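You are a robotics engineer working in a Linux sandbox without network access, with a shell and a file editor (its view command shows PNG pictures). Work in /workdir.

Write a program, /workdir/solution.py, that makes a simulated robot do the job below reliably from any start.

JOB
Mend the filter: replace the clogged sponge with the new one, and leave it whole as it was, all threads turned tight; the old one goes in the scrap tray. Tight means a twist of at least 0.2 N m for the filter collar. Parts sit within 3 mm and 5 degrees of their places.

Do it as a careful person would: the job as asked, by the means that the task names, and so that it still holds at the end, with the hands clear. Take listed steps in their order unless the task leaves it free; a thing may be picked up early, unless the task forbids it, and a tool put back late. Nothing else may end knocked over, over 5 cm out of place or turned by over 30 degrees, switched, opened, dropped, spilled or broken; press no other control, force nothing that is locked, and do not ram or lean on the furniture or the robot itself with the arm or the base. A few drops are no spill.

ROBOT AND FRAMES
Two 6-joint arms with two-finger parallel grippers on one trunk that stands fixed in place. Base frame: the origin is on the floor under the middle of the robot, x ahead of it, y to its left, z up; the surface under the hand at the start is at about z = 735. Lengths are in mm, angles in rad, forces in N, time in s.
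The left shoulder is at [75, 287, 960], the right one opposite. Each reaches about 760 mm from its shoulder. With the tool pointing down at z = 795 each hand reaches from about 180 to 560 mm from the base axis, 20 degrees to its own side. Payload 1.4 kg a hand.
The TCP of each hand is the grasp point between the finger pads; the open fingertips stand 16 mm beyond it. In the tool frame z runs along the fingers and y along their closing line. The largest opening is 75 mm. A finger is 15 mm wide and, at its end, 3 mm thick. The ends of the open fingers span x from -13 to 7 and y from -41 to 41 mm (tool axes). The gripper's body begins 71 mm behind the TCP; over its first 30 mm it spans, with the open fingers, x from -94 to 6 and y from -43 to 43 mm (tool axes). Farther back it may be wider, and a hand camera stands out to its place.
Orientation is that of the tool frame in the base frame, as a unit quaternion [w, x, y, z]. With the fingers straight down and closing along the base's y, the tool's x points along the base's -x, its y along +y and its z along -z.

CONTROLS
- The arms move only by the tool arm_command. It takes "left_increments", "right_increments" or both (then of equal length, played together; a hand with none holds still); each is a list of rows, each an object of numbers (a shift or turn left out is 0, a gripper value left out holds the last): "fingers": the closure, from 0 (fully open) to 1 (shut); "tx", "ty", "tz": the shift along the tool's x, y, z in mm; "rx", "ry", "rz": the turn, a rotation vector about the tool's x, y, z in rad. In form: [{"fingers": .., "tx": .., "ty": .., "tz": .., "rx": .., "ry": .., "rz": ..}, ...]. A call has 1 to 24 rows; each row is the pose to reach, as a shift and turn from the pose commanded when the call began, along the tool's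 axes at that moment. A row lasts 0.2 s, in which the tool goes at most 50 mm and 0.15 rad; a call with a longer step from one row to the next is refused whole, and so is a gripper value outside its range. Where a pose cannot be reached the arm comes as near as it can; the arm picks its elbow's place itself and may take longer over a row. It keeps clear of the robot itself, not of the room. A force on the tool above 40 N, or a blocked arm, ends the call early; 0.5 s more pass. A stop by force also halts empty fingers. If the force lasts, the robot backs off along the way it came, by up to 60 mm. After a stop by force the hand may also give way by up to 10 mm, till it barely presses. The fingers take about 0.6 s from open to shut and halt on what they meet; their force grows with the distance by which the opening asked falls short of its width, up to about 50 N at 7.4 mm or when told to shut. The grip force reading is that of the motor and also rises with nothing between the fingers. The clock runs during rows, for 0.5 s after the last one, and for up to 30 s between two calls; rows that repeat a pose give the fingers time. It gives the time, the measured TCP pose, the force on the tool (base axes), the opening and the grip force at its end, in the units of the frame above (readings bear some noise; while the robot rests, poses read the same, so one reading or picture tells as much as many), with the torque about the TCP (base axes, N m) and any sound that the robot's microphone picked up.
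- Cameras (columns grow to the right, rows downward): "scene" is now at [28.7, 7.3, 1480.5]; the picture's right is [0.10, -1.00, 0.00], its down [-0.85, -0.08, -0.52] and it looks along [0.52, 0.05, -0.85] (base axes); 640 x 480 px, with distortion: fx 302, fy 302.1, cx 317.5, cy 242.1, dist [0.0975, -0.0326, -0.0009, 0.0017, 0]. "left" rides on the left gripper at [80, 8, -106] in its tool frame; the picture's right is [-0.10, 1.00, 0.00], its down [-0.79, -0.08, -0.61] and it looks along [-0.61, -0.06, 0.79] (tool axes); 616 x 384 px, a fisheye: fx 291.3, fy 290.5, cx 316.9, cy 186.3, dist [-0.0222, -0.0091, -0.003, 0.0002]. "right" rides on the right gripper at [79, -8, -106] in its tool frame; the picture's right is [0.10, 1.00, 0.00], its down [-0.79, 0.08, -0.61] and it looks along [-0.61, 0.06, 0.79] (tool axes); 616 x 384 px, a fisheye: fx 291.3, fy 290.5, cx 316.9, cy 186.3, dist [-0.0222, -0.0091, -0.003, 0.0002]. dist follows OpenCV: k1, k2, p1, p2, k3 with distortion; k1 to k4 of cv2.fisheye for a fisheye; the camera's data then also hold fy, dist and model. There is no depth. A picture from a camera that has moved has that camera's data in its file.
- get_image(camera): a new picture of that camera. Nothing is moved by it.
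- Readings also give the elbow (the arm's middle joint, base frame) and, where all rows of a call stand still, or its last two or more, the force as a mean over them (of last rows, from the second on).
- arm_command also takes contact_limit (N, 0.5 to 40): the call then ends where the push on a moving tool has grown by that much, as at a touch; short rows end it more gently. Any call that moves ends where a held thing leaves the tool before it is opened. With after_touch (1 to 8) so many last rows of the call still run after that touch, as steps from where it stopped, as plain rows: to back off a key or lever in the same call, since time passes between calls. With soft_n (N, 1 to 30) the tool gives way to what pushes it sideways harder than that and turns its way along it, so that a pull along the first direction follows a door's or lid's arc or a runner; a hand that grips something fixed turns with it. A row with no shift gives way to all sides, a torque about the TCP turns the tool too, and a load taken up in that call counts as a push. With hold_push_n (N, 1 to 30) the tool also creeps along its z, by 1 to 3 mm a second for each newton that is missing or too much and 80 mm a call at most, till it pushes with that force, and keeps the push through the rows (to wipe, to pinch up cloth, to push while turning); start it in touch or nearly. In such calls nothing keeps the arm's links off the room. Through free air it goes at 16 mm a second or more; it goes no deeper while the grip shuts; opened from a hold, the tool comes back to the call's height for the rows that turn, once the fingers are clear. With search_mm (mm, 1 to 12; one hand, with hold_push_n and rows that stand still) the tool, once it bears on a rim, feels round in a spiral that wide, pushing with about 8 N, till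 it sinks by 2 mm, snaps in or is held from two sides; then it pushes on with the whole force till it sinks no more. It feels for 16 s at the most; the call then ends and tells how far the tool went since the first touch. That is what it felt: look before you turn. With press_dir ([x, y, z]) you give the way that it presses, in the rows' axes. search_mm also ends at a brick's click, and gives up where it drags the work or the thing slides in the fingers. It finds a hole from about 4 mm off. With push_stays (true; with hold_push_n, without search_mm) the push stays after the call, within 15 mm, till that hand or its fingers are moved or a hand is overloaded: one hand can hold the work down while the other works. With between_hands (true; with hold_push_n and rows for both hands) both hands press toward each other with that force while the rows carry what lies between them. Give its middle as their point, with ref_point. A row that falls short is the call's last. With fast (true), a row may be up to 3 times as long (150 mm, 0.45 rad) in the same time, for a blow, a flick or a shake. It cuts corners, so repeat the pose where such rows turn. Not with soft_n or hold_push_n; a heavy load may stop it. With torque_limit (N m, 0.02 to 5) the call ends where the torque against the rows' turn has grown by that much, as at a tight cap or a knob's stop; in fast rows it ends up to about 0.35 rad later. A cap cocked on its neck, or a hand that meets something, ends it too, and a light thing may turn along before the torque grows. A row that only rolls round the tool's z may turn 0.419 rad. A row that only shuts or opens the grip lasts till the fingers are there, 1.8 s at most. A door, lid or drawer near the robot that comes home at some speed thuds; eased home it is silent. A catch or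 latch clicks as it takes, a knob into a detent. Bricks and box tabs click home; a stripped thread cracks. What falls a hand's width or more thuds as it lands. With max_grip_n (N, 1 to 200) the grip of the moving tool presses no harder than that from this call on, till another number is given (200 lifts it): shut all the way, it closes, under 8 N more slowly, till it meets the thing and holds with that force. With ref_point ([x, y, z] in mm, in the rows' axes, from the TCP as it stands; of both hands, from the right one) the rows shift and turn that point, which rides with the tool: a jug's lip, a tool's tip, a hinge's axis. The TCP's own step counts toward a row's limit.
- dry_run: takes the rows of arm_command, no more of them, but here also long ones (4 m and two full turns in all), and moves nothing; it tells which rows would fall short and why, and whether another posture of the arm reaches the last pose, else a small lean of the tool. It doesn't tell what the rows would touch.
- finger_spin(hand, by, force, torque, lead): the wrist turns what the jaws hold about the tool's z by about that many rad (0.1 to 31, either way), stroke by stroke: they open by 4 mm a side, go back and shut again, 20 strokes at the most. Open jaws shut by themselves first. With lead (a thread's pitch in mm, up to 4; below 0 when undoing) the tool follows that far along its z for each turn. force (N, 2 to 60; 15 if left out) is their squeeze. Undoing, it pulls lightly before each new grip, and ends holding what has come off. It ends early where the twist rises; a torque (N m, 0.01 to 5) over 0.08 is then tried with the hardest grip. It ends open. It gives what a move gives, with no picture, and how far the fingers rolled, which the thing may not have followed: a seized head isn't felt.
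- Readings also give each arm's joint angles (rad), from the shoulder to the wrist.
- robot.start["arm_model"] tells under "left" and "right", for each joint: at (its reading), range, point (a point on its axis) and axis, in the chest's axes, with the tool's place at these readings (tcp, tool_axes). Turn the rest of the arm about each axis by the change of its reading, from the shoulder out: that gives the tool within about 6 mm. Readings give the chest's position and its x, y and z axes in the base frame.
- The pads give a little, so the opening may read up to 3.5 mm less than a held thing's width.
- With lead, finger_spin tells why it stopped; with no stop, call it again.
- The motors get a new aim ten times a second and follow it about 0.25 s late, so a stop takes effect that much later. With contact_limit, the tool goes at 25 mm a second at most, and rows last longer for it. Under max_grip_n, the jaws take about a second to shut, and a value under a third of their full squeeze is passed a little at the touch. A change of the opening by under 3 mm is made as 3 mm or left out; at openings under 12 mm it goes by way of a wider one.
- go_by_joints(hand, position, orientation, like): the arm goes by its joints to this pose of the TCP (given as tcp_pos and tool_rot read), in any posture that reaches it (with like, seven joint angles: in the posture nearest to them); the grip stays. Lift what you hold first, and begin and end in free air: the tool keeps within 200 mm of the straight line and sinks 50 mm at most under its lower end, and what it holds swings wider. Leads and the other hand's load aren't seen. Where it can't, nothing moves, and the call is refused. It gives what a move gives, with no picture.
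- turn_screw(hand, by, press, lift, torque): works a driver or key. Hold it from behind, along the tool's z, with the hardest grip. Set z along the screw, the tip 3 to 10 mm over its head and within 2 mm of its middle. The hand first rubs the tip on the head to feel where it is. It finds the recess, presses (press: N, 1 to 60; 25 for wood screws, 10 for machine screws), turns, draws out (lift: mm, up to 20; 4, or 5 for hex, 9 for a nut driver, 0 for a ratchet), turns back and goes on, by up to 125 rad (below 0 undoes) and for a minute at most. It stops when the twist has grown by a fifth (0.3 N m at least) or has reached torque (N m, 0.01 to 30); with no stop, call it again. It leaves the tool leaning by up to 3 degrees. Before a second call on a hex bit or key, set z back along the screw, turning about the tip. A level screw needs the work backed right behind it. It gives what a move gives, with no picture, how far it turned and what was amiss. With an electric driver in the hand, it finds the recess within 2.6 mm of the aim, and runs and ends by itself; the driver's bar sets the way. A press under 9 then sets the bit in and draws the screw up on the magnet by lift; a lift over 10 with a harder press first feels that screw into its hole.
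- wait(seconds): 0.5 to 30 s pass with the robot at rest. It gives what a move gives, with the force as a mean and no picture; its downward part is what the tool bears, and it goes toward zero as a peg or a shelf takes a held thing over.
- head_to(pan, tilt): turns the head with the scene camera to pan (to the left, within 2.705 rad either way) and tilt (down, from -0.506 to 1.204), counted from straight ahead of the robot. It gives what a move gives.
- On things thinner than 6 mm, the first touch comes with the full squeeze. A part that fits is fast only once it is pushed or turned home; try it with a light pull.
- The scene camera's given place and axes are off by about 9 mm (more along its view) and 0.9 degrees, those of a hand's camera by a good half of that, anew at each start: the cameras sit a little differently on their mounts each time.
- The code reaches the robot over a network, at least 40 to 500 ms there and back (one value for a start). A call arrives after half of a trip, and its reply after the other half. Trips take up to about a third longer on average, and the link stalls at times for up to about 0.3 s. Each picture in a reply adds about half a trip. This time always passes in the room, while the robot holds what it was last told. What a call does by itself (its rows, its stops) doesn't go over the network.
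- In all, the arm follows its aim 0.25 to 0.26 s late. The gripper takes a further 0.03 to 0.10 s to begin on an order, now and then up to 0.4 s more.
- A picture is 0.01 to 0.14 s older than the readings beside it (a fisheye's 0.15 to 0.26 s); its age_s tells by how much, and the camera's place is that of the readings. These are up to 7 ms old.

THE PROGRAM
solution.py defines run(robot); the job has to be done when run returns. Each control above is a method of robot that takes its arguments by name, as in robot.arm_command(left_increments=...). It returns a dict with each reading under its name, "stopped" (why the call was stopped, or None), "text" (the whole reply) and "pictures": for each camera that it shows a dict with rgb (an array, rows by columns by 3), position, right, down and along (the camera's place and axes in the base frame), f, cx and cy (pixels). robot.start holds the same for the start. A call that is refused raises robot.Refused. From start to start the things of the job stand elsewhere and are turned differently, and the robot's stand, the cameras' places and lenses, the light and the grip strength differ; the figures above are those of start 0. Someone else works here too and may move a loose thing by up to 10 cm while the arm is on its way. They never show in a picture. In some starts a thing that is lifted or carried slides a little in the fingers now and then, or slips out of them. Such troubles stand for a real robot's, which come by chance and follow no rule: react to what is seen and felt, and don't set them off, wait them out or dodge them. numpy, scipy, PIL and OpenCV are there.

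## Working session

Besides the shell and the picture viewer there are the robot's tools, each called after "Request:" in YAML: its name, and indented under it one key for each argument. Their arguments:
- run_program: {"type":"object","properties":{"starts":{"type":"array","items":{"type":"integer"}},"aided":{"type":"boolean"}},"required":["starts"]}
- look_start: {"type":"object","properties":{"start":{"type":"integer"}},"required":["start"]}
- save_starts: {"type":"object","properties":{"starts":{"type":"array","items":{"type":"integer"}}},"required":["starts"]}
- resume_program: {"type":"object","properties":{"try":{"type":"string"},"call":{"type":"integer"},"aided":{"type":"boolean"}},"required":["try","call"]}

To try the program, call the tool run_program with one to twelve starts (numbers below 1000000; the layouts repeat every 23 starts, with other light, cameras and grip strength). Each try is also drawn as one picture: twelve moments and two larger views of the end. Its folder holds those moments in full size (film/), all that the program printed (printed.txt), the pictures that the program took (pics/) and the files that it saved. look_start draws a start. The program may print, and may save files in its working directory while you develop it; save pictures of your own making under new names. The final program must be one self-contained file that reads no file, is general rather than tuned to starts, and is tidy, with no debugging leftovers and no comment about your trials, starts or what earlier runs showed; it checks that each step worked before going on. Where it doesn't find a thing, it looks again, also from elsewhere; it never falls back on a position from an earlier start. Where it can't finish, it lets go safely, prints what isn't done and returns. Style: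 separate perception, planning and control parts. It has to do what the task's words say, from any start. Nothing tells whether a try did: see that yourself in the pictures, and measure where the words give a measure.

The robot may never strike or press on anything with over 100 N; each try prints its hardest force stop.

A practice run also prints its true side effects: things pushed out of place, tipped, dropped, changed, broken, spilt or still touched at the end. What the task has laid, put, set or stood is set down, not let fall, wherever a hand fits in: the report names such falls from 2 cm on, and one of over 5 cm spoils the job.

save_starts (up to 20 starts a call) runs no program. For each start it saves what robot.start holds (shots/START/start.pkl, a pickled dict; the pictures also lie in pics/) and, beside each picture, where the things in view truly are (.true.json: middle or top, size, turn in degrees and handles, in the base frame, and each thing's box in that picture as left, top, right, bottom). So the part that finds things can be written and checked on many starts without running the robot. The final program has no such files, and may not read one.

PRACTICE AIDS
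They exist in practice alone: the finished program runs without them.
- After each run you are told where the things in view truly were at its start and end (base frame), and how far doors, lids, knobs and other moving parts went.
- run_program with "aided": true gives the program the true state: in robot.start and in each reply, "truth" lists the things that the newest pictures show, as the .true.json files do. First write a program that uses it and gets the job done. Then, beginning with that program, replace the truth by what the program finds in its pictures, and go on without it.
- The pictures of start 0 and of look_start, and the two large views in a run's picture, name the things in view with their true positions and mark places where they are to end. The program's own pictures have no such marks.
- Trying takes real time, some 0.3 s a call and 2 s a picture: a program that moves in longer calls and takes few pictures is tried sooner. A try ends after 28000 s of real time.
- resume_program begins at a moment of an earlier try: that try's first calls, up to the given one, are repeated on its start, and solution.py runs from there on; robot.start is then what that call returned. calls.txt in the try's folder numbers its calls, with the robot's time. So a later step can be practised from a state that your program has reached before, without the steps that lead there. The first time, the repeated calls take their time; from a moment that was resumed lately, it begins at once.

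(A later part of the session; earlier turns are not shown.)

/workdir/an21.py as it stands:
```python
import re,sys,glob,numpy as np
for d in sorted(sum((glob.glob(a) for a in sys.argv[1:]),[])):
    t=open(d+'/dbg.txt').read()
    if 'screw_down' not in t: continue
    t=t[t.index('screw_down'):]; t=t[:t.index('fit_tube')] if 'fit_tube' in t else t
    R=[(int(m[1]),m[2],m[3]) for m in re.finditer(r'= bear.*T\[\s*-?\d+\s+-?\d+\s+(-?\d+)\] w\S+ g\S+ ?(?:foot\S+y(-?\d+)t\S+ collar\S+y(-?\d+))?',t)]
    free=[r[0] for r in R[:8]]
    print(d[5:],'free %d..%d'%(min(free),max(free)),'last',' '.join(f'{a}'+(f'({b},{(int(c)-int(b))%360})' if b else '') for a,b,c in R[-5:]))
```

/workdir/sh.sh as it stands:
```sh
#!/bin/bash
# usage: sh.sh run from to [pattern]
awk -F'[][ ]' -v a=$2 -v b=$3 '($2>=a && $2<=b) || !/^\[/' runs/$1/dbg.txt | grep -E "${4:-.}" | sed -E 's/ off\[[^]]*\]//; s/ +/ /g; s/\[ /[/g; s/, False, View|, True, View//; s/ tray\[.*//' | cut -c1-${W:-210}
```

Request:
run_program:
  starts: [115,116,117,118,120,121,126,128,132,133,134,136]
  aided: false

```text
start 115: the program ran to its end; ended at 942 s after 442 calls; force stops 0; side effects: none; picture: runs/027_start115/film.png
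truly, at the start (base frame, mm): filter foot middle [433.0, 52.0, 805.0], turned -52.0 degrees; new sponge middle [517.0, -157.0, 769.0], turned 90.0 degrees; filter collar middle [433.0, 52.0, 842.0], turned -52.0 degrees; lift tube middle [433.0, 52.0, 895.0], turned -52.0 degrees; clogged sponge middle [433.0, 52.0, 809.0], turned -52.0 degrees; airlift scrap top [553.0, 227.0, 748.0], turned -90.0 degrees; scrap tray middle [553.0, 227.0, 755.0], turned -90.0 degrees
truly, at the end (base frame, mm): filter foot middle [444.0, 45.0, 805.0], turned 168.0 degrees; new sponge middle [445.0, 45.0, 809.0], turned -28.0 degrees; filter collar middle [444.0, 45.0, 842.0], turned -137.0 degrees; lift tube middle [444.0, 45.0, 895.0], turned -57.0 degrees; clogged sponge middle [556.0, 225.0, 773.0], turned -25.0 degrees; airlift scrap top [553.0, 227.0, 748.0], turned -90.0 degrees

start 116: the program ran to its end; ended at 1103 s after 451 calls; force stops 0; side effects: none; picture: runs/027_start116/film.png
truly, at the start (base frame, mm): filter foot middle [496.0, 22.0, 805.0], turned -76.0 degrees; new sponge middle [406.0, -121.0, 769.0], turned 163.0 degrees; filter collar middle [496.0, 22.0, 842.0], turned -76.0 degrees; lift tube middle [496.0, 22.0, 895.0], turned -76.0 degrees; clogged sponge middle [496.0, 22.0, 809.0], turned -76.0 degrees; airlift scrap top [473.0, 212.0, 748.0], turned -89.0 degrees; scrap tray middle [473.0, 212.0, 755.0], turned -89.0 degrees; filter work board middle [526.0, 33.0, 739.0], turned -89.0 degrees
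truly, at the end (base frame, mm): filter foot middle [440.0, 74.0, 805.0], turned -135.0 degrees; new sponge middle [439.0, 73.0, 809.0], turned 89.0 degrees; filter collar middle [440.0, 74.0, 842.0], turned 120.0 degrees; lift tube middle [440.0, 74.0, 895.0], turned -78.0 degrees; clogged sponge middle [470.0, 213.0, 773.0], turned -40.0 degrees; airlift scrap top [473.0, 212.0, 748.0], turned -89.0 degrees; scrap tray middle [473.0, 212.0, 755.0], turned -89.0 degrees

start 117: the program ran to its end; ended at 741 s after 328 calls; force stops 0; side effects: none; picture: runs/027_start117/film.png
truly, at the start (base frame, mm): filter foot middle [335.0, -82.0, 805.0], turned -124.0 degrees; new sponge middle [443.0, -258.0, 769.0], turned 96.0 degrees; filter collar middle [335.0, -82.0, 842.0], turned -124.0 degrees; lift tube middle [335.0, -82.0, 895.0], turned -124.0 degrees; clogged sponge middle [335.0, -82.0, 809.0], turned -124.0 degrees; airlift scrap top [470.0, 136.0, 748.0], turned -92.0 degrees; scrap tray middle [470.0, 136.0, 755.0], turned -92.0 degrees; filter work board middle [514.0, -45.0, 739.0], turned -92.0 degrees; filter leaflet middle [673.0, -51.0, 877.0], turned -92.0 degrees
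truly, at the end (base frame, mm): filter foot middle [331.0, -86.0, 805.0], turned 168.0 degrees; new sponge middle [331.0, -87.0, 809.0], turned 53.0 degrees; filter collar middle [331.0, -86.0, 842.0], turned 34.0 degrees; lift tube middle [331.0, -86.0, 895.0], turned -148.0 degrees; clogged sponge middle [473.0, 139.0, 773.0], turned -88.0 degrees; airlift scrap top [471.0, 136.0, 748.0], turned -92.0 degrees

start 118: the program ran to its end; ended at 708 s after 342 calls; force stops 0; side effects: none; picture: runs/027_start118/film.png
truly, at the start (base frame, mm): filter foot middle [346.0, -112.0, 805.0], turned -91.0 degrees; new sponge middle [510.0, -202.0, 769.0], turned 115.0 degrees; filter collar middle [346.0, -112.0, 842.0], turned -91.0 degrees; lift tube middle [346.0, -112.0, 895.0], turned -91.0 degrees; clogged sponge middle [346.0, -112.0, 809.0], turned -91.0 degrees; airlift scrap top [468.0, 185.0, 748.0], turned -91.0 degrees; scrap tray middle [468.0, 185.0, 755.0], turned -91.0 degrees; filter work board middle [514.0, 4.0, 739.0], turned -91.0 degrees
truly, at the end (base frame, mm): filter foot middle [364.0, -112.0, 805.0], turned -170.0 degrees; new sponge middle [365.0, -113.0, 809.0], turned 52.0 degrees; filter collar middle [364.0, -112.0, 842.0], turned 94.0 degrees; lift tube middle [364.0, -112.0, 895.0], turned -126.0 degrees; clogged sponge middle [463.0, 191.0, 773.0], turned -45.0 degrees; scrap tray middle [468.0, 185.0, 755.0], turned -91.0 degrees

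start 120: the program ran to its end; ended at 701 s after 336 calls; force stops 0; side effects: none; picture: runs/027_start120/film.png
truly, at the start (base frame, mm): filter foot middle [237.0, -197.0, 805.0], turned -156.0 degrees; filter collar middle [237.0, -197.0, 842.0], turned -156.0 degrees; lift tube middle [237.0, -197.0, 895.0], turned -156.0 degrees; clogged sponge middle [237.0, -197.0, 809.0], turned -156.0 degrees; airlift scrap top [453.0, -172.0, 748.0], turned -135.0 degrees; filter work board middle [361.0, -335.0, 739.0], turned -135.0 degrees; filter leaflet middle [474.0, -447.0, 877.0], turned -135.0 degrees; scrap tray middle [453.0, -172.0, 755.0], turned -135.0 degrees
truly, at the end (base frame, mm): filter foot middle [240.0, -185.0, 805.0], turned 27.0 degrees; new sponge middle [241.0, -185.0, 809.0], turned -51.0 degrees; filter collar middle [240.0, -185.0, 842.0], turned 75.0 degrees; lift tube middle [240.0, -185.0, 895.0], turned -108.0 degrees; clogged sponge middle [454.0, -173.0, 773.0], turned 173.0 degrees; airlift scrap top [453.0, -172.0, 748.0], turned -135.0 degrees; filter leaflet middle [474.0, -447.0, 877.0], turned -135.0 degrees; filter work board middle [362.0, -335.0, 739.0], turned -135.0 degrees; scrap tray middle [453.0, -172.0, 755.0], turned -135.0 degrees

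start 121: the program ran to its end; ended at 724 s after 341 calls; force stops 0; side effects: none; picture: runs/027_start121/film.png
truly, at the start (base frame, mm): filter foot middle [244.0, 166.0, 805.0], turned -63.0 degrees; new sponge middle [481.0, 189.0, 769.0], turned 70.0 degrees; filter collar middle [244.0, 166.0, 842.0], turned -63.0 degrees; lift tube middle [244.0, 166.0, 895.0], turned -63.0 degrees; clogged sponge middle [244.0, 166.0, 809.0], turned -63.0 degrees; airlift scrap top [210.0, 369.0, 748.0], turned -44.0 degrees; scrap tray middle [210.0, 369.0, 755.0], turned -44.0 degrees; filter leaflet middle [485.0, 393.0, 877.0], turned -44.0 degrees; filter work board middle [374.0, 279.0, 739.0], turned -44.0 degrees
truly, at the end (base frame, mm): filter foot middle [257.0, 165.0, 805.0], turned -150.0 degrees; new sponge middle [258.0, 165.0, 809.0], turned -41.0 degrees; filter collar middle [257.0, 165.0, 842.0], turned 117.0 degrees; lift tube middle [257.0, 165.0, 895.0], turned -60.0 degrees; clogged sponge middle [204.0, 368.0, 773.0], turned -31.0 degrees; airlift scrap top [210.0, 369.0, 748.0], turned -44.0 degrees; scrap tray middle [210.0, 369.0, 755.0], turned -44.0 degrees; filter leaflet middle [485.0, 393.0, 877.0], turned -44.0 degrees; filter work board middle [374.0, 279.0, 739.0], turned -44.0 degrees

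start 126: the program ran to its end; ended at 784 s after 356 calls; force stops 0; side effects: none; picture: runs/027_start126/film.png
truly, at the start (base frame, mm): filter foot middle [462.0, 46.0, 805.0], turned -170.0 degrees; new sponge middle [413.0, -244.0, 769.0], turned -84.0 degrees; filter collar middle [462.0, 46.0, 842.0], turned -170.0 degrees; lift tube middle [462.0, 46.0, 895.0], turned -170.0 degrees; clogged sponge middle [462.0, 46.0, 809.0], turned -170.0 degrees; airlift scrap top [680.0, 76.0, 748.0], turned -134.0 degrees; filter work board middle [590.0, -88.0, 739.0], turned -134.0 degrees; filter leaflet middle [704.0, -198.0, 877.0], turned -134.0 degrees
truly, at the end (base frame, mm): filter foot middle [454.0, 62.0, 805.0], turned 69.0 degrees; new sponge middle [454.0, 61.0, 809.0], turned -179.0 degrees; filter collar middle [454.0, 62.0, 842.0], turned 120.0 degrees; lift tube middle [454.0, 62.0, 895.0], turned 170.0 degrees; clogged sponge middle [686.0, 82.0, 773.0], turned -152.0 degrees; airlift scrap top [680.0, 76.0, 748.0], turned -134.0 degrees

start 128: the program ran to its end; ended at 673 s after 319 calls; force stops 0; side effects: none; picture: runs/027_start128/film.png
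truly, at the start (base frame, mm): filter foot middle [422.0, -53.0, 805.0], turned -69.0 degrees; new sponge middle [476.0, -288.0, 769.0], turned -109.0 degrees; filter collar middle [422.0, -53.0, 842.0], turned -69.0 degrees; lift tube middle [422.0, -53.0, 895.0], turned -69.0 degrees; clogged sponge middle [422.0, -53.0, 809.0], turned -69.0 degrees; airlift scrap top [511.0, 90.0, 748.0], turned -92.0 degrees; scrap tray middle [511.0, 90.0, 755.0], turned -92.0 degrees; filter work board middle [554.0, -92.0, 739.0], turned -92.0 degrees
truly, at the end (base frame, mm): filter foot middle [436.0, -55.0, 805.0], turned -159.0 degrees; new sponge middle [436.0, -56.0, 809.0], turned -155.0 degrees; filter collar middle [436.0, -55.0, 842.0], turned 125.0 degrees; lift tube middle [436.0, -55.0, 895.0], turned -124.0 degrees; clogged sponge middle [513.0, 92.0, 773.0], turned -58.0 degrees; airlift scrap top [511.0, 90.0, 748.0], turned -92.0 degrees

start 132: the program ran to its end; ended at 670 s after 312 calls; force stops 0; side effects: none; picture: runs/027_start132/film.png
truly, at the start (base frame, mm): filter foot middle [332.0, -52.0, 805.0], turned -110.0 degrees; new sponge middle [456.0, -115.0, 769.0], turned 110.0 degrees; filter collar middle [332.0, -52.0, 842.0], turned -110.0 degrees; lift tube middle [332.0, -52.0, 895.0], turned -110.0 degrees; clogged sponge middle [332.0, -52.0, 809.0], turned -110.0 degrees; airlift scrap top [468.0, 96.0, 748.0], turned -90.0 degrees; scrap tray middle [468.0, 96.0, 755.0], turned -90.0 degrees; filter work board middle [517.0, -84.0, 739.0], turned -90.0 degrees; filter leaflet middle [676.0, -85.0, 877.0], turned -90.0 degrees
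truly, at the end (base frame, mm): filter foot middle [346.0, -51.0, 805.0], turned 163.0 degrees; new sponge middle [346.0, -50.0, 809.0], turned 33.0 degrees; filter collar middle [346.0, -51.0, 842.0], turned 101.0 degrees; lift tube middle [346.0, -51.0, 895.0], turned -134.0 degrees; clogged sponge middle [469.0, 100.0, 773.0], turned -78.0 degrees; airlift scrap top [468.0, 96.0, 748.0], turned -90.0 degrees

start 133: the program ran to its end; ended at 730 s after 342 calls; force stops 0; side effects: none; picture: runs/027_start133/film.png
truly, at the start (base frame, mm): filter foot middle [472.0, 70.0, 805.0], turned -70.0 degrees; new sponge middle [608.0, -26.0, 769.0], turned 112.0 degrees; filter collar middle [472.0, 70.0, 842.0], turned -70.0 degrees; lift tube middle [472.0, 70.0, 895.0], turned -70.0 degrees; clogged sponge middle [472.0, 70.0, 809.0], turned -70.0 degrees; airlift scrap top [558.0, 224.0, 748.0], turned -89.0 degrees; scrap tray middle [558.0, 224.0, 755.0], turned -89.0 degrees; filter work board middle [611.0, 45.0, 739.0], turned -89.0 degrees
truly, at the end (base frame, mm): filter foot middle [456.0, 85.0, 805.0], turned -148.0 degrees; new sponge middle [456.0, 84.0, 809.0], turned 54.0 degrees; filter collar middle [456.0, 85.0, 842.0], turned 117.0 degrees; lift tube middle [456.0, 85.0, 895.0], turned -72.0 degrees; clogged sponge middle [564.0, 227.0, 773.0], turned -54.0 degrees; airlift scrap top [558.0, 224.0, 748.0], turned -89.0 degrees

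start 134: the program ran to its end; ended at 831 s after 366 calls; force stops 0; side effects: none; picture: runs/027_start134/film.png
truly, at the start (base frame, mm): filter foot middle [445.0, -1.0, 805.0], turned -85.0 degrees; new sponge middle [507.0, -145.0, 769.0], turned 133.0 degrees; filter collar middle [445.0, -1.0, 842.0], turned -85.0 degrees; lift tube middle [445.0, -1.0, 895.0], turned -85.0 degrees; clogged sponge middle [445.0, -1.0, 809.0], turned -85.0 degrees; airlift scrap top [446.0, 182.0, 748.0], turned -87.0 degrees; scrap tray middle [446.0, 182.0, 755.0], turned -87.0 degrees; filter work board middle [506.0, 6.0, 739.0], turned -87.0 degrees; filter leaflet middle [664.0, 15.0, 877.0], turned -87.0 degrees
truly, at the end (base frame, mm): filter foot middle [457.0, 2.0, 805.0], turned -145.0 degrees; new sponge middle [457.0, 2.0, 809.0], turned 78.0 degrees; filter collar middle [457.0, 2.0, 842.0], turned -106.0 degrees; lift tube middle [457.0, 2.0, 895.0], turned -103.0 degrees; clogged sponge middle [449.0, 182.0, 773.0], turned -58.0 degrees; airlift scrap top [446.0, 182.0, 748.0], turned -87.0 degrees; scrap tray middle [446.0, 182.0, 755.0], turned -87.0 degrees

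start 136: the program ran to its end; ended at 765 s after 338 calls; force stops 0; side effects: none; picture: runs/027_start136/film.png
truly, at the start (base frame, mm): filter foot middle [343.0, -90.0, 805.0], turned -84.0 degrees; new sponge middle [490.0, -159.0, 769.0], turned -71.0 degrees; filter collar middle [343.0, -90.0, 842.0], turned -84.0 degrees; lift tube middle [343.0, -90.0, 895.0], turned -84.0 degrees; clogged sponge middle [343.0, -90.0, 809.0], turned -84.0 degrees; airlift scrap top [445.0, 199.0, 748.0], turned -88.0 degrees; scrap tray middle [445.0, 199.0, 755.0], turned -88.0 degrees; filter work board middle [501.0, 21.0, 739.0], turned -88.0 degrees; filter leaflet middle [660.0, 27.0, 877.0], turned -88.0 degrees
truly, at the end (base frame, mm): filter foot middle [357.0, -91.0, 805.0], turned -142.0 degrees; new sponge middle [358.0, -92.0, 809.0], turned -121.0 degrees; filter collar middle [357.0, -91.0, 842.0], turned 153.0 degrees; lift tube middle [357.0, -91.0, 895.0], turned -63.0 degrees; clogged sponge middle [442.0, 201.0, 773.0], turned -31.0 degrees; scrap tray middle [445.0, 199.0, 755.0], turned -88.0 degrees
```

```bash
cd /workdir; for r in runs/027_*; do echo "== $r printed: $(cat $r/printed.txt | head -3)"; grep -E "TROUBLE|MISSED|thud|crack|stopped|Traceback" $r/dbg.txt | cut -c1-220; done; ./py an21.py 'runs/027*'
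```

```text
== runs/027_start115 printed: 
[148 332s]   TEXT ['stopped in row 5 (left hand): the held thing left the tool; the commanded pose is now the measured one']
[152 340s]   TEXT ['stopped in row 9 (left hand): the held thing left the tool; the commanded pose is now the measured one']
[173 380s]   TROUBLE in thread_on : the new sponge slipped out of the fingers
[207 452s]   TROUBLE in thread_on : the right hand can't reach its pose
[211 459s]   TEXT ['stopped in row 5 (right hand): the held thing left the tool; the commanded pose is now the measured one']
[213 463s]   TROUBLE in thread_on : the new sponge has turned in the fingers
[235 508s]   TROUBLE in thread_on : the new sponge catches on the post
[250 538s]   = sight(right, new sponge, 24.00, False, View) MISSED None -> [ 433.9 -165.6  743.1] sh[-12.8 -16.6] 
[250 538s]   TROUBLE in take : the new sponge was moved
== runs/027_start116 printed: 
[179 446s]   TEXT ['stopped in row 2 (left hand): the held thing left the tool; the commanded pose is now the measured one']
[198 494s]   = sight(right, new sponge, 24.00, False, View) MISSED None -> [ 414.  -118.3  743.4] sh[ 8.  -2.1] 
[198 494s]   TROUBLE in take : the new sponge was moved
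[209 520s]   TEXT ['stopped in row 2 (right hand): the held thing left the tool; the commanded pose is now the measured one']
[217 538s]   TROUBLE in settle : the right hand can't reach its pose
[242 600s]   TEXT ['stopped in row 2 (left hand): the held thing left the tool; the commanded pose is now the measured one']
[419 1039s]  TROUBLE in fit_tube : the lift tube isn't home
[441 1083s]  TEXT ['stopped in row 3 (left hand): the arm was blocked; the commanded pose is now the measured one']
[441 1083s]  TROUBLE in bear : stopped in row 3 (left hand): the arm was blocked; the commanded pose is now the measured one
== runs/027_start117 printed: 
[37 84s]   TEXT ["stopped in row 6 (left hand): the arm was blocked (arm near the robot's body); the commanded pose is now the measured one"]
[37 84s]   TROUBLE in park : stopped in row 6 (left hand): the arm was blocked (arm near the robot's body); the commanded pose is now the measured one
== runs/027_start118 printed: 
[136 303s]   TEXT ['stopped in row 2 (left hand): the held thing left the tool; the commanded pose is now the measured one']
[316 669s]   TROUBLE in thread_on : the lift tube catches on the post
== runs/027_start120 printed: 
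[131 287s]   TEXT ['stopped in row 2 (right hand): the held thing left the tool; the commanded pose is now the measured one']
[135 292s]   TEXT ['stopped in row 6 (right hand): the held thing left the tool; the commanded pose is now the measured one']
[162 351s]   = sight(right, new sponge, 6.00) MISSED None -> [ 176.  -444.9  743.2] sh[12.4  9.2] 
[163 353s]   TEXT ['stopped in row 2 (right hand): the held thing left the tool; the commanded pose is now the measured one']
[313 668s]   TROUBLE in thread_on : the lift tube catches on the post
== runs/027_start121 printed: 
[138 311s]   TEXT ['stopped in row 2 (left hand): the held thing left the tool; the commanded pose is now the measured one']
[154 346s]   = sight(left, new sponge, 24.00, False, View) MISSED None -> [475.9 209.1 742.5] sh[-2.4 28.8] 
[154 346s]   TROUBLE in take : the new sponge was moved
[167 369s]   TEXT ['stopped in row 2 (left hand): the held thing left the tool; the commanded pose is now the measured one']
== runs/027_start126 printed: 
[159 364s]   TEXT ['stopped in row 2 (left hand): the held thing left the tool; the commanded pose is now the measured one']
== runs/027_start128 printed: 
[137 300s]   TEXT ['stopped in row 2 (left hand): the held thing left the tool; the commanded pose is now the measured one']
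[160 347s]   TEXT ['stopped in row 2 (right hand): the held thing left the tool; the commanded pose is now the measured one']
== runs/027_start132 printed: 
[133 299s]   TEXT ['stopped in row 2 (left hand): the held thing left the tool; the commanded pose is now the measured one']
[155 345s]   TEXT ['stopped in row 2 (right hand): the held thing left the tool; the commanded pose is now the measured one']
== runs/027_start133 printed: 
== runs/027_start134 printed: 
[186 440s]   TEXT ['stopped in row 2 (right hand): the held thing left the tool; the commanded pose is now the measured one']
== runs/027_start136 printed: 
[12 36s]    TROUBLE in press_foot : a pose was out of reach
[147 351s]   TEXT ['stopped in row 2 (left hand): the held thing left the tool; the commanded pose is now the measured one']
027_start115 free 6..13 last 14 12 41 45 48
027_start116 free 12..14 last 16 11 15 48 50
027_start117 free 10..13 last 11 7 10 48 48
027_start118 free 6..14 last 10 13 16 48 52
027_start120 free 7..15 last 13 9 13 42 46
027_start121 free 7..16 last 16 14 8 49 46
027_start126 free 11..16 last 20 11 43 54 51
027_start128 free 10..15 last 13 7 12 49 54
027_start132 free 4..14 last 11 6 11 47 50
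027_start133 free 9..15 last 11 10 12 47 51
027_start134 free 9..15 last 13 13 10 44 48
027_start136 free 5..13 last 13 8 12 49 46
```

View /workdir/runs/027_start116/film.png

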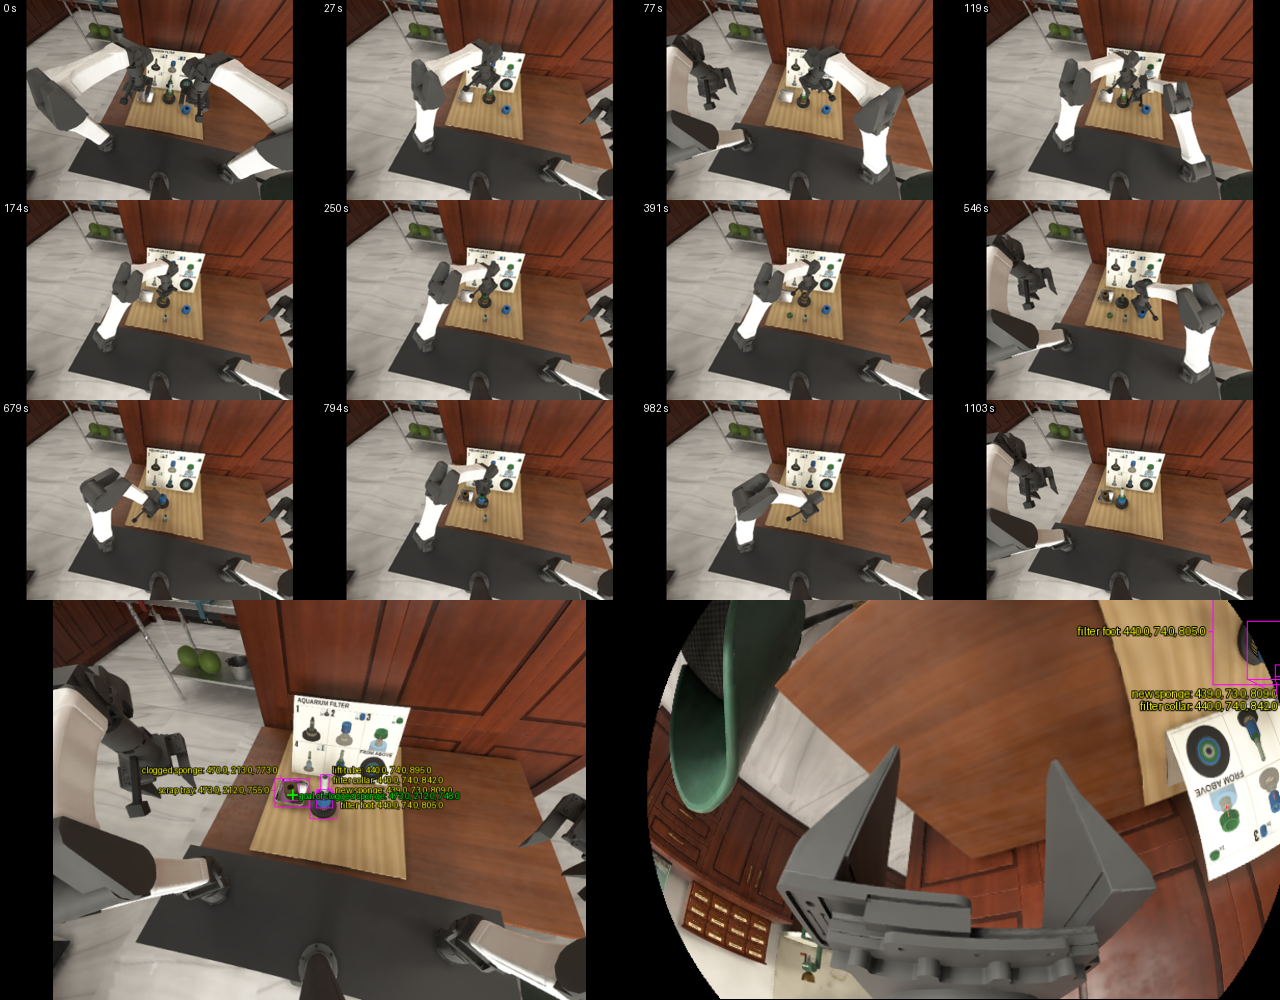

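```bash
cd /workdir && W=200 ./sh.sh 027_start115 140 300
```

```text
[140 317s] = settle([420.9 37.7 820. ]/[11.5 -8.3], 1.50) err [-3.2 2.3 -1.9] 0.008
[141 317s] = sight(left, filter, 6.00) ok Body([422.7 35.3 743.8]/[0.1 -0.2] m0.80 q0.78) -> [422.6 35. 743.9] sh[8. -7.3] 
[143 322s] = settle([419.8 37.1 819.9]/[11.5 -8.3], 1.50) err [0.6 -0.7 -0.4] 0.005
[144 322s] = sight(left, filter, 6.00) ok Body([422.7 35. 744. ]/[0.1 0. ] m0.77 q0.77) -> [422.8 35.1 744. ] sh[8. -7.3] 
[145 324s] = clasp(left, clogged sponge) l [420.2 36.5 819.4] F[1.5 -0.3 1.3] T[10 3 3] w55.0 g2.3
[147 328s] held clogged sponge w 55.0 q0.68 [-0.5 0.3 -0.3]/[-0.1 -1.5] 
[147 328s] set_down(left, [548. 214.8 748. ]/[0. 0.], 45.00)
[148 332s] TEXT ['stopped in row 5 (left hand): the held thing left the tool; the commanded pose is now the measured one']
[150 334s] held clogged sponge w 55.2 q0.73 [0.2 0.3 -1.3]/[-0.1 -1.4] 
[152 340s] TEXT ['stopped in row 9 (left hand): the held thing left the tool; the commanded pose is now the measured one']
[156 345s] = set_down l [542.7 216.3 829.2] F[5.6 -0.7 -0.3] T[-3 1 -1] w74.8 g0.2 
[157 345s] = sight(left, clogged sponge, 24.00) ok Body([548.7 215.7 750.2]/[0.2 -0.4] m0.76 q0.82) -> [550.3 215.2 749.3] sh[8. -7.3] 
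[157 345s] inspect(left, clogged sponge)
[159 349s] = sight(left, clogged sponge, 135.00) ok Body([549.6 215.9 748.4]/[0.6 -0.5] m0.66 q0.79) -> [550.3 215.2 747.5] sh[10. -8.] 
[159 349s] tray [545.5 217.3 744. ]/[0. 0.] 0.66 
[159 349s] fit_new_sponge()
[159 349s] = transfer(new sponge, (0.25, 0.40, 0.10, 0.55, -0.05, 0.70, -0.20, 0.85, -0.32)) (right, [-3.5 0. 36. ]/[22.3 0. ])
[159 349s] inspect(right, new sponge)
[162 358s] = sight(right, new sponge, 135.00) ok Body([511.7 -174.7 742.2]/[-0.1 0.6] m0.96 q0.89) -> [508.8 -175.5 743.1] sh[-6.9 -18.2] 
[162 358s] = transfer(new sponge, (0.25, 0.40, 0.10, 0.55, -0.05, 0.70, -0.20, 0.85, -0.32)) (right, [-3.5 0. 36. ]/[22.3 0. ])
[162 358s] take(right, new sponge, [-3.5 0. 36. ]/[22.3 0. ])
[164 363s] = sight(right, new sponge, 24.00) ok Body([509.5 -174.9 744.5]/[-0.3 0.4] m0.96 q0.89) -> [508.8 -175.5 744.3] sh[-7.2 -19.1] 
[167 370s] = settle([505.5 -176.5 780.3]/[21.5 6. ], 1.50) err [-0.6 -0.1 0.9] 0.005
[168 370s] = sight(right, new sponge, 6.00) ok Body([508.2 -173.8 744.6]/[-0.1 0.6] m0.96 q0.88) -> [508.2 -173.4 744.4] sh[-7.2 -19.1] 
[169 372s] = clasp(right, new sponge) r [505. -176.2 781. ] F[-3.7 -1.1 0.6] T[4 -1 4] w53.0 g1.0
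[171 375s] held new sponge w 53.0 None 
[171 375s] thread_on(right, [422.8 35.1 784. ]/[0. 0.], 106, 35.00)
[173 380s] = sight(right, filter, 24.00) ok Body([423.8 29.6 746.8]/[-0.7 -0.6] m0.84 q0.86) -> [422.8 35.1 746.1] sh[-5.5 -11.2] 
[173 380s] held new sponge w 55.9 None 
[173 380s] TROUBLE in thread_on : the new sponge slipped out of the fingers
[173 380s] recover()
[175 382s] held new sponge w 52.8 None 
[176 384s] retrieve(new sponge)
[176 384s] inspect(left, filter)
[179 395s] = sight(left, filter, 135.00) ok Body([425.5 34. 741.3]/[-0.4 0.2] m0.85 q0.85) -> [422.8 35.1 742.4] sh[6.1 -5.7] 
[179 395s] level new sponge None m0.00 q0.09 [-0.2 -0.3 38. ] 
[179 395s] search(new sponge)
[181 400s] = spot(View, new sponge) True Body([507.2 -177.8 743.3]/[0.1 0.9] m0.92 q0.89) -> [506.7 -177.6 744. ]/[0. 0.]
[181 400s] fit_new_sponge()
[181 400s] = transfer(new sponge, (0.25, 0.40, 0.10, 0.55, -0.05, 0.70, -0.20, 0.85, -0.32)) (right, [-3.5 0. 36. ]/[22.3 0. ])
[181 400s] inspect(right, new sponge)
[183 406s] = sight(right, new sponge, 135.00) ok Body([504.9 -170.8 741.5]/[0.4 0.6] m0.96 q0.89) -> [506.7 -177.6 742.5] sh[-6.2 -18.7] 
[183 406s] = transfer(new sponge, (0.25, 0.40, 0.10, 0.55, -0.05, 0.70, -0.20, 0.85, -0.32)) (right, [-3.5 0. 36. ]/[22.3 0. ])
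[183 406s] take(right, new sponge, [-3.5 0. 36. ]/[22.3 0. ])
[185 410s] = sight(right, new sponge, 24.00) ok Body([508.1 -177.5 743.8]/[0.1 0.6] m0.96 q0.89) -> [506.7 -177.6 743.8] sh[-7.3 -19. ] 
[189 419s] = settle([503.3 -178.5 779.8]/[21.5 5.9], 1.50) err [0.8 0.8 -0. ] 0.006
[190 419s] = sight(right, new sponge, 6.00) ok Body([506.1 -175.9 744. ]/[-0. 0.9] m0.96 q0.88) -> [505.8 -175.4 744. ] sh[-7.3 -19. ] 
[191 421s] = clasp(right, new sponge) r [503.9 -177.8 779.8] F[-2.7 -1.4 0.8] T[3 -6 4] w53.9 g0.1
[193 424s] held new sponge w 53.9 q0.79 [-1.5 -0.3 1. ]/[-0.1 1.4] 
[193 424s] thread_on(right, [422.8 35.1 782.4]/[0. 0.], 106, 35.00)
[195 428s] = sight(right, filter, 24.00) ok Body([421.9 29.3 746.1]/[-0.5 -0.3] m0.84 q0.86) -> [422.8 35.1 745.6] sh[-4.9 -12. ] 
[195 428s] held new sponge w 53.9 q0.78 [-0.2 -0.3 -0.1]/[0.3 1.4] 
[198 436s] = settle([422.2 34.5 907.5]/[16.6 15.3], 0.80) err [1.4 -0.6 2.3] 0.005
[199 436s] = sight(right, filter, 6.00) ok Body([422.4 36.8 745.8]/[-0.5 -0.6] m0.83 q0.85) -> [420.7 35. 745.4] sh[-4.9 -12. ] 
[199 436s] held new sponge w 54.1 q0.78 [2.1 -0.1 2. ]/[-8.6 0.7] 
[202 444s] = settle([422.2 36.4 905.3]/[10.6 9.8], 0.80) err [1.1 -0.3 6.1] 0.014
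[203 444s] = sight(right, filter, 6.00) ok Body([419.8 34.1 745.2]/[-0.2 -0.4] m0.91 q0.87) -> [419.6 33.7 744.9] sh[-4.9 -12. ] 
[203 444s] held new sponge w 54.1 q0.79 [0.9 0.2 -0.3]/[-2.5 0.1] 
[206 452s] = settle([421.5 35.4 905.1]/[8.8 8.2], 0.80) err [0.7 -2.4 -3.8] 0.009
[207 452s] = sight(right, filter, 6.00) ok Body([419.1 34.5 745.8]/[0.7 1. ] m0.92 q0.87) -> [420.9 36.9 745.1] sh[-4.9 -12. ] 
[207 452s] held new sponge w 54.1 q0.76 [5.4 0. 4.8]/[-21.9 -0. ] 
[207 452s] TROUBLE in thread_on : the right hand can't reach its pose
[207 452s] recover()
[209 454s] held new sponge w 54.1 q0.80 [-0.1 0.1 -1.1]/[0.6 -0.1] 
[210 456s] fit_new_sponge()
[210 456s] thread_on(right, [420.9 36.9 785.1]/[0. 0.], 106, 35.00)
[211 459s] TEXT ['stopped in row 5 (right hand): the held thing left the tool; the commanded pose is now the measured one']
[213 463s] = sight(right, filter, 24.00) ok Body([417.7 36.2 744.5]/[0.5 0.5] m0.80 q0.82) -> [420.9 36.9 744.5] sh[-2.3 -12.2] 
[213 463s] held new sponge w 54.1 q0.77 [16.7 1.1 3.7]/[-33.2 -1.4] 
[213 463s] TROUBLE in thread_on : the new sponge has turned in the fingers
[213 463s] recover()
[215 465s] held new sponge w 54.1 q0.76 [0.8 1.1 0.2]/[-1. -1.5] 
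[215 465s] fit_new_sponge()
[215 465s] thread_on(right, [420.9 36.9 784.5]/[0. 0.], 106, 35.00)
[217 469s] = sight(right, filter, 24.00) ok Body([424.4 39.3 743.2]/[-0.1 -0.2] m0.49 q0.87) -> [420.9 36.9 743.3] sh[-5.4 -14.3] 
[217 469s] held new sponge w 54.1 q0.79 [-0.5 1.7 -0.1]/[1. -2.3] 
[220 477s] = settle([423.2 30. 895.4]/[-12.9 38.6], 0.80) err [-1.5 0.1 -0.3] 0.001
[221 477s] = sight(right, filter, 6.00) ok Body([421.8 35.8 744.5]/[0.6 0.3] m0.48 q0.87) -> [422. 36.1 744.5] sh[-5.4 -14.3] 
[221 477s] held new sponge w 53.9 q0.82 [0.3 0.6 0.3]/[-1.5 -0.4] 
[224 484s] = settle([424.4 28.9 896.1]/[-13.2 39.6], 0.80) err [0.9 0.9 -0.8] 0.004
[225 484s] = sight(right, filter, 6.00) ok Body([421.6 35.5 744.2]/[1.2 0.2] m0.48 q0.87) -> [422.1 35.6 744.2] sh[-5.4 -14.3] 
[225 484s] held new sponge w 53.9 q0.81 [0.1 0.6 0. ]/[-0.1 -0.5] 
[228 492s] = settle([424.5 28.4 895.7]/[-13.2 39.6], 0.80) err [-0.1 1.1 -0.6] 0.004
[229 492s] = sight(right, filter, 6.00) ok Body([421.9 35.9 744.2]/[1. 0.8] m0.49 q0.87) -> [422.4 36.5 744.3] sh[-5.4 -14.3] 
[229 492s] held new sponge w 53.9 q0.82 [0.1 0.6 0. ]/[-0.3 -0.4] 
[231 496s] held new sponge w 54.1 q0.76 [0.9 -0.4 2.5]/[-4.9 0.8] 
[231 496s] = load_height(right) 109.4 r [423.5 31.3 875.5] F[-0.3 -0.7 2.7] T[-1 8 2] w54.1 g1.0 
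[233 502s] held new sponge w 54.1 q0.80 [1.1 -0.6 5.6]/[-2.5 2.7] 
[233 502s] = load_height(right) 111.1 r [424.7 30.4 871. ] F[3.7 -0.3 -0.4] T[8 7 6] w54.1 g0.5 
[235 508s] held new sponge w 54.1 q0.82 [1.5 -0.5 4.4]/[-4.4 2.8] 
[235 508s] = load_height(right) 105.6 r [422.7 29.5 860.7] F[-2.4 -0.7 -0.3] T[12 0 -1] w54.1 g0.9 
[235 508s] TROUBLE in thread_on : the new sponge catches on the post
[235 508s] recover()
[237 510s] held new sponge w 53.9 q0.81 [0.1 -0.5 0.2]/[0.1 2.8] 
[238 512s] fit_new_sponge()
[238 512s] park(right)
[238 512s] set_down(right, [429.2 -165.8 757.2]/[-17.2 19.6])
[240 517s] held new sponge w 53.9 q0.77 [-0.1 -0.3 -0.3]/[0.2 2. ] 
[245 527s] = set_down r [432.5 -167.2 831.1] F[6.5 0.8 -1.3] T[-3 4 -3] w74.8 g0.1 
[246 527s] = sight(right, new sponge, 24.00) ok Body([434. -165.2 744.5]/[-0.4 -0.4] m0.96 q0.89) -> [433.9 -165.6 744.3] sh[-5.4 -14.3] 
[246 527s] = transfer(new sponge, (0.25, 0.40, 0.10, 0.55, -0.05, 0.70, -0.20, 0.85, -0.32)) (right, [-3.5 0. 36. ]/[22.3 0. ])
[246 527s] inspect(right, new sponge)
[248 533s] = sight(right, new sponge, 135.00) ok Body([438.6 -164.6 741.4]/[-0.1 0.5] m0.96 q0.89) -> [433.9 -165.6 743.1] sh[-12.8 -16.6] 
[248 533s] = transfer(new sponge, (0.25, 0.40, 0.10, 0.55, -0.05, 0.70, -0.20, 0.85, -0.32)) (right, [-3.5 0. 36. ]/[22.3 0. ])
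[248 533s] take(right, new sponge, [-3.5 0. 36. ]/[22.3 0. ])
[250 538s] = sight(right, new sponge, 24.00) MISSED None -> [433.9 -165.6 743.1] sh[-12.8 -16.6] 
[250 538s] = sight(right, new sponge, 135.00) ok Body([528.6 -185. 743.5]/[0.2 0.7] m0.96 q0.88) -> [528.5 -185. 743.6] sh[-12.8 -16.6] 
[250 538s] TROUBLE in take : the new sponge was moved
[250 538s] recover()
[252 542s] fit_new_sponge()
[252 542s] = transfer(new sponge, (0.25, 0.40, 0.10, 0.55, -0.05, 0.70, -0.20, 0.85, -0.32)) (right, [-3.5 0. 36. ]/[22.3 0. ])
[252 542s] inspect(right, new sponge)
[254 546s] = sight(right, new sponge, 135.00) ok Body([524.7 -188.3 742.1]/[-0.2 0.4] m0.96 q0.89) -> [528.5 -185. 742.5] sh[-9.2 -13.4] 
[254 546s] = transfer(new sponge, (0.25, 0.40, 0.10, 0.55, -0.05, 0.70, -0.20, 0.85, -0.32)) (right, [-3.5 0. 36. ]/[22.3 0. ])
[254 546s] take(right, new sponge, [-3.5 0. 36. ]/[22.3 0. ])
[256 550s] = sight(right, new sponge, 24.00) ok Body([530.3 -186.3 743.4]/[-0.2 0.8] m0.96 q0.89) -> [528.5 -185. 743.6] sh[-10.5 -12.5] 
[260 559s] = settle([525.1 -185.8 779.6]/[21.7 5.3], 1.50) err [-0. -1.1 -1.9] 0.004
[261 559s] = sight(right, new sponge, 6.00) ok Body([527.6 -182.9 743.2]/[-0.1 1. ] m0.96 q0.88) -> [527. -182.5 743.4] sh[-10.5 -12.5] 
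[264 566s] = settle([523.6 -183.3 779.4]/[21.7 5.3], 1.50) err [1.6 0.7 1.2] 0.006
[265 566s] = sight(right, new sponge, 6.00) ok Body([527.2 -182.8 743.7]/[0.1 0.8] m0.96 q0.88) -> [527. -182.4 743.8] sh[-10.5 -12.5] 
[266 568s] = clasp(right, new sponge) r [525.1 -182.7 780.7] F[-5.3 -1. 1.5] T[8 -3 1] w53.2 g1.8
[268 571s] held new sponge w 53.2 q0.76 [-0.1 -0.2 0.8]/[-0.1 1.3] 
[268 571s] thread_on(right, [422.4 36.5 784.3]/[0. 0.], 106, 35.00)
[270 575s] = sight(right, filter, 24.00) ok Body([421.4 35.9 745.1]/[-0.6 -0.4] m0.85 q0.86) -> [422.4 36.5 744.8] sh[-7.8 -10.3] 
[270 575s] held new sponge w 53.2 q0.79 [-0. -0.2 -0.2]/[0.3 1.1] 
[273 583s] = settle([421. 35.1 908.2]/[16.7 15.5], 0.80) err [2.4 0.1 5.1] 0.011
[274 583s] = sight(right, filter, 6.00) ok Body([421.4 38.4 745.1]/[-0.6 -0.2] m0.81 q0.85) -> [420.1 37.9 744.8] sh[-7.8 -10.3] 
[274 583s] held new sponge w 53.2 q0.80 [-0.1 -0. -0.2]/[-1.1 0.8] 
[277 591s] = settle([419.3 37.1 908.4]/[15.9 14.8], 0.80) err [-1.4 0.9 3.5] 0.003
[278 591s] = sight(right, filter, 6.00) ok Body([420.4 38.5 744.9]/[-0.8 -0.5] m0.85 q0.86) -> [418.9 37.2 744.7] sh[-7.8 -10.3] 
[278 591s] held new sponge w 53.2 q0.78 [0. -0. -0.]/[0. 0.9] 
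[281 599s] = settle([418. 36.4 908.3]/[15.9 14.8], 0.80) err [0.1 -2.7 -2.9] 0.005
[282 599s] = sight(right, filter, 6.00) ok Body([419. 37.6 744.8]/[-0.9 -0.7] m0.89 q0.86) -> [417.5 36.1 744.6] sh[-7.8 -10.3] 
[282 599s] held new sponge w 53.2 q0.78 [0. -0. -0.]/[0. 0.9] 
[284 604s] held new sponge w 53.2 q0.79 [-0.5 -0. -0. ]/[1. 0.7] 
[284 604s] = load_height(right) 101.5 r [417. 37.5 882.8] F[-2.4 -3.2 0.2] T[2 1 7] w53.2 g0.3 
[286 609s] held new sponge w 53.2 q0.68 [-8.9 -0.2 -7.6]/[9.3 1.1] 
[286 609s] = load_height(right) 43.0 r [420.7 39.4 832. ] F[-2. -1.1 2.9] T[-5 7 1] w53.2 g0.9 
[286 609s] = thread_on r [420.7 39.4 832. ] F[-2. -1.1 2.9] T[-5 7 1] w53.2 g0.9 
[290 615s] = sight(right, filter, 15.00) ok Body([419. 36.3 746.1]/[-0.1 0.5] m0.84 q0.81) -> [418.8 37.4 745.7] sh[-7.8 -10.3] 
[290 615s] level new sponge 40.53 m0.85 q0.87 [1. 0.9 40.5] 
[290 615s] fit_collar()
[290 615s] = transfer(collar, (0.25, 0.12, 0.36)) (left, [-3.5 0. 19. ]/[14.2 0. ])
[290 615s] inspect(left, collar)
[293 627s] = sight(left, collar, 135.00) ok Body([333.3 -82.3 741.7]/[0.2 -0.3] m0.00 q0.83) -> [332.2 -85.1 742.3] sh[4.2 -7.7] 
[293 627s] = transfer(collar, (0.25, 0.12, 0.36)) (left, [-3.5 0. 19. ]/[14.2 0. ])
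[293 627s] take(left, collar, [-3.5 0. 19. ]/[14.2 0. ])
[295 630s] = sight(left, collar, 24.00) ok Body([330.1 -83.6 744. ]/[0.4 -0.7] m0.00 q0.83) -> [332.2 -85.1 744. ] sh[6.5 -9.3] 
[298 637s] = settle([330.2 -82.3 763. ]/[8.2 -11.6], 1.50) err [0. -0. 0.3] 0.003
[299 637s] = sight(left, collar, 6.00) ok Body([332. -84.9 743.4]/[0.4 -0.2] m0.00 q0.82) -> [331.7 -84.4 743.6] sh[6.5 -9.3] 
```

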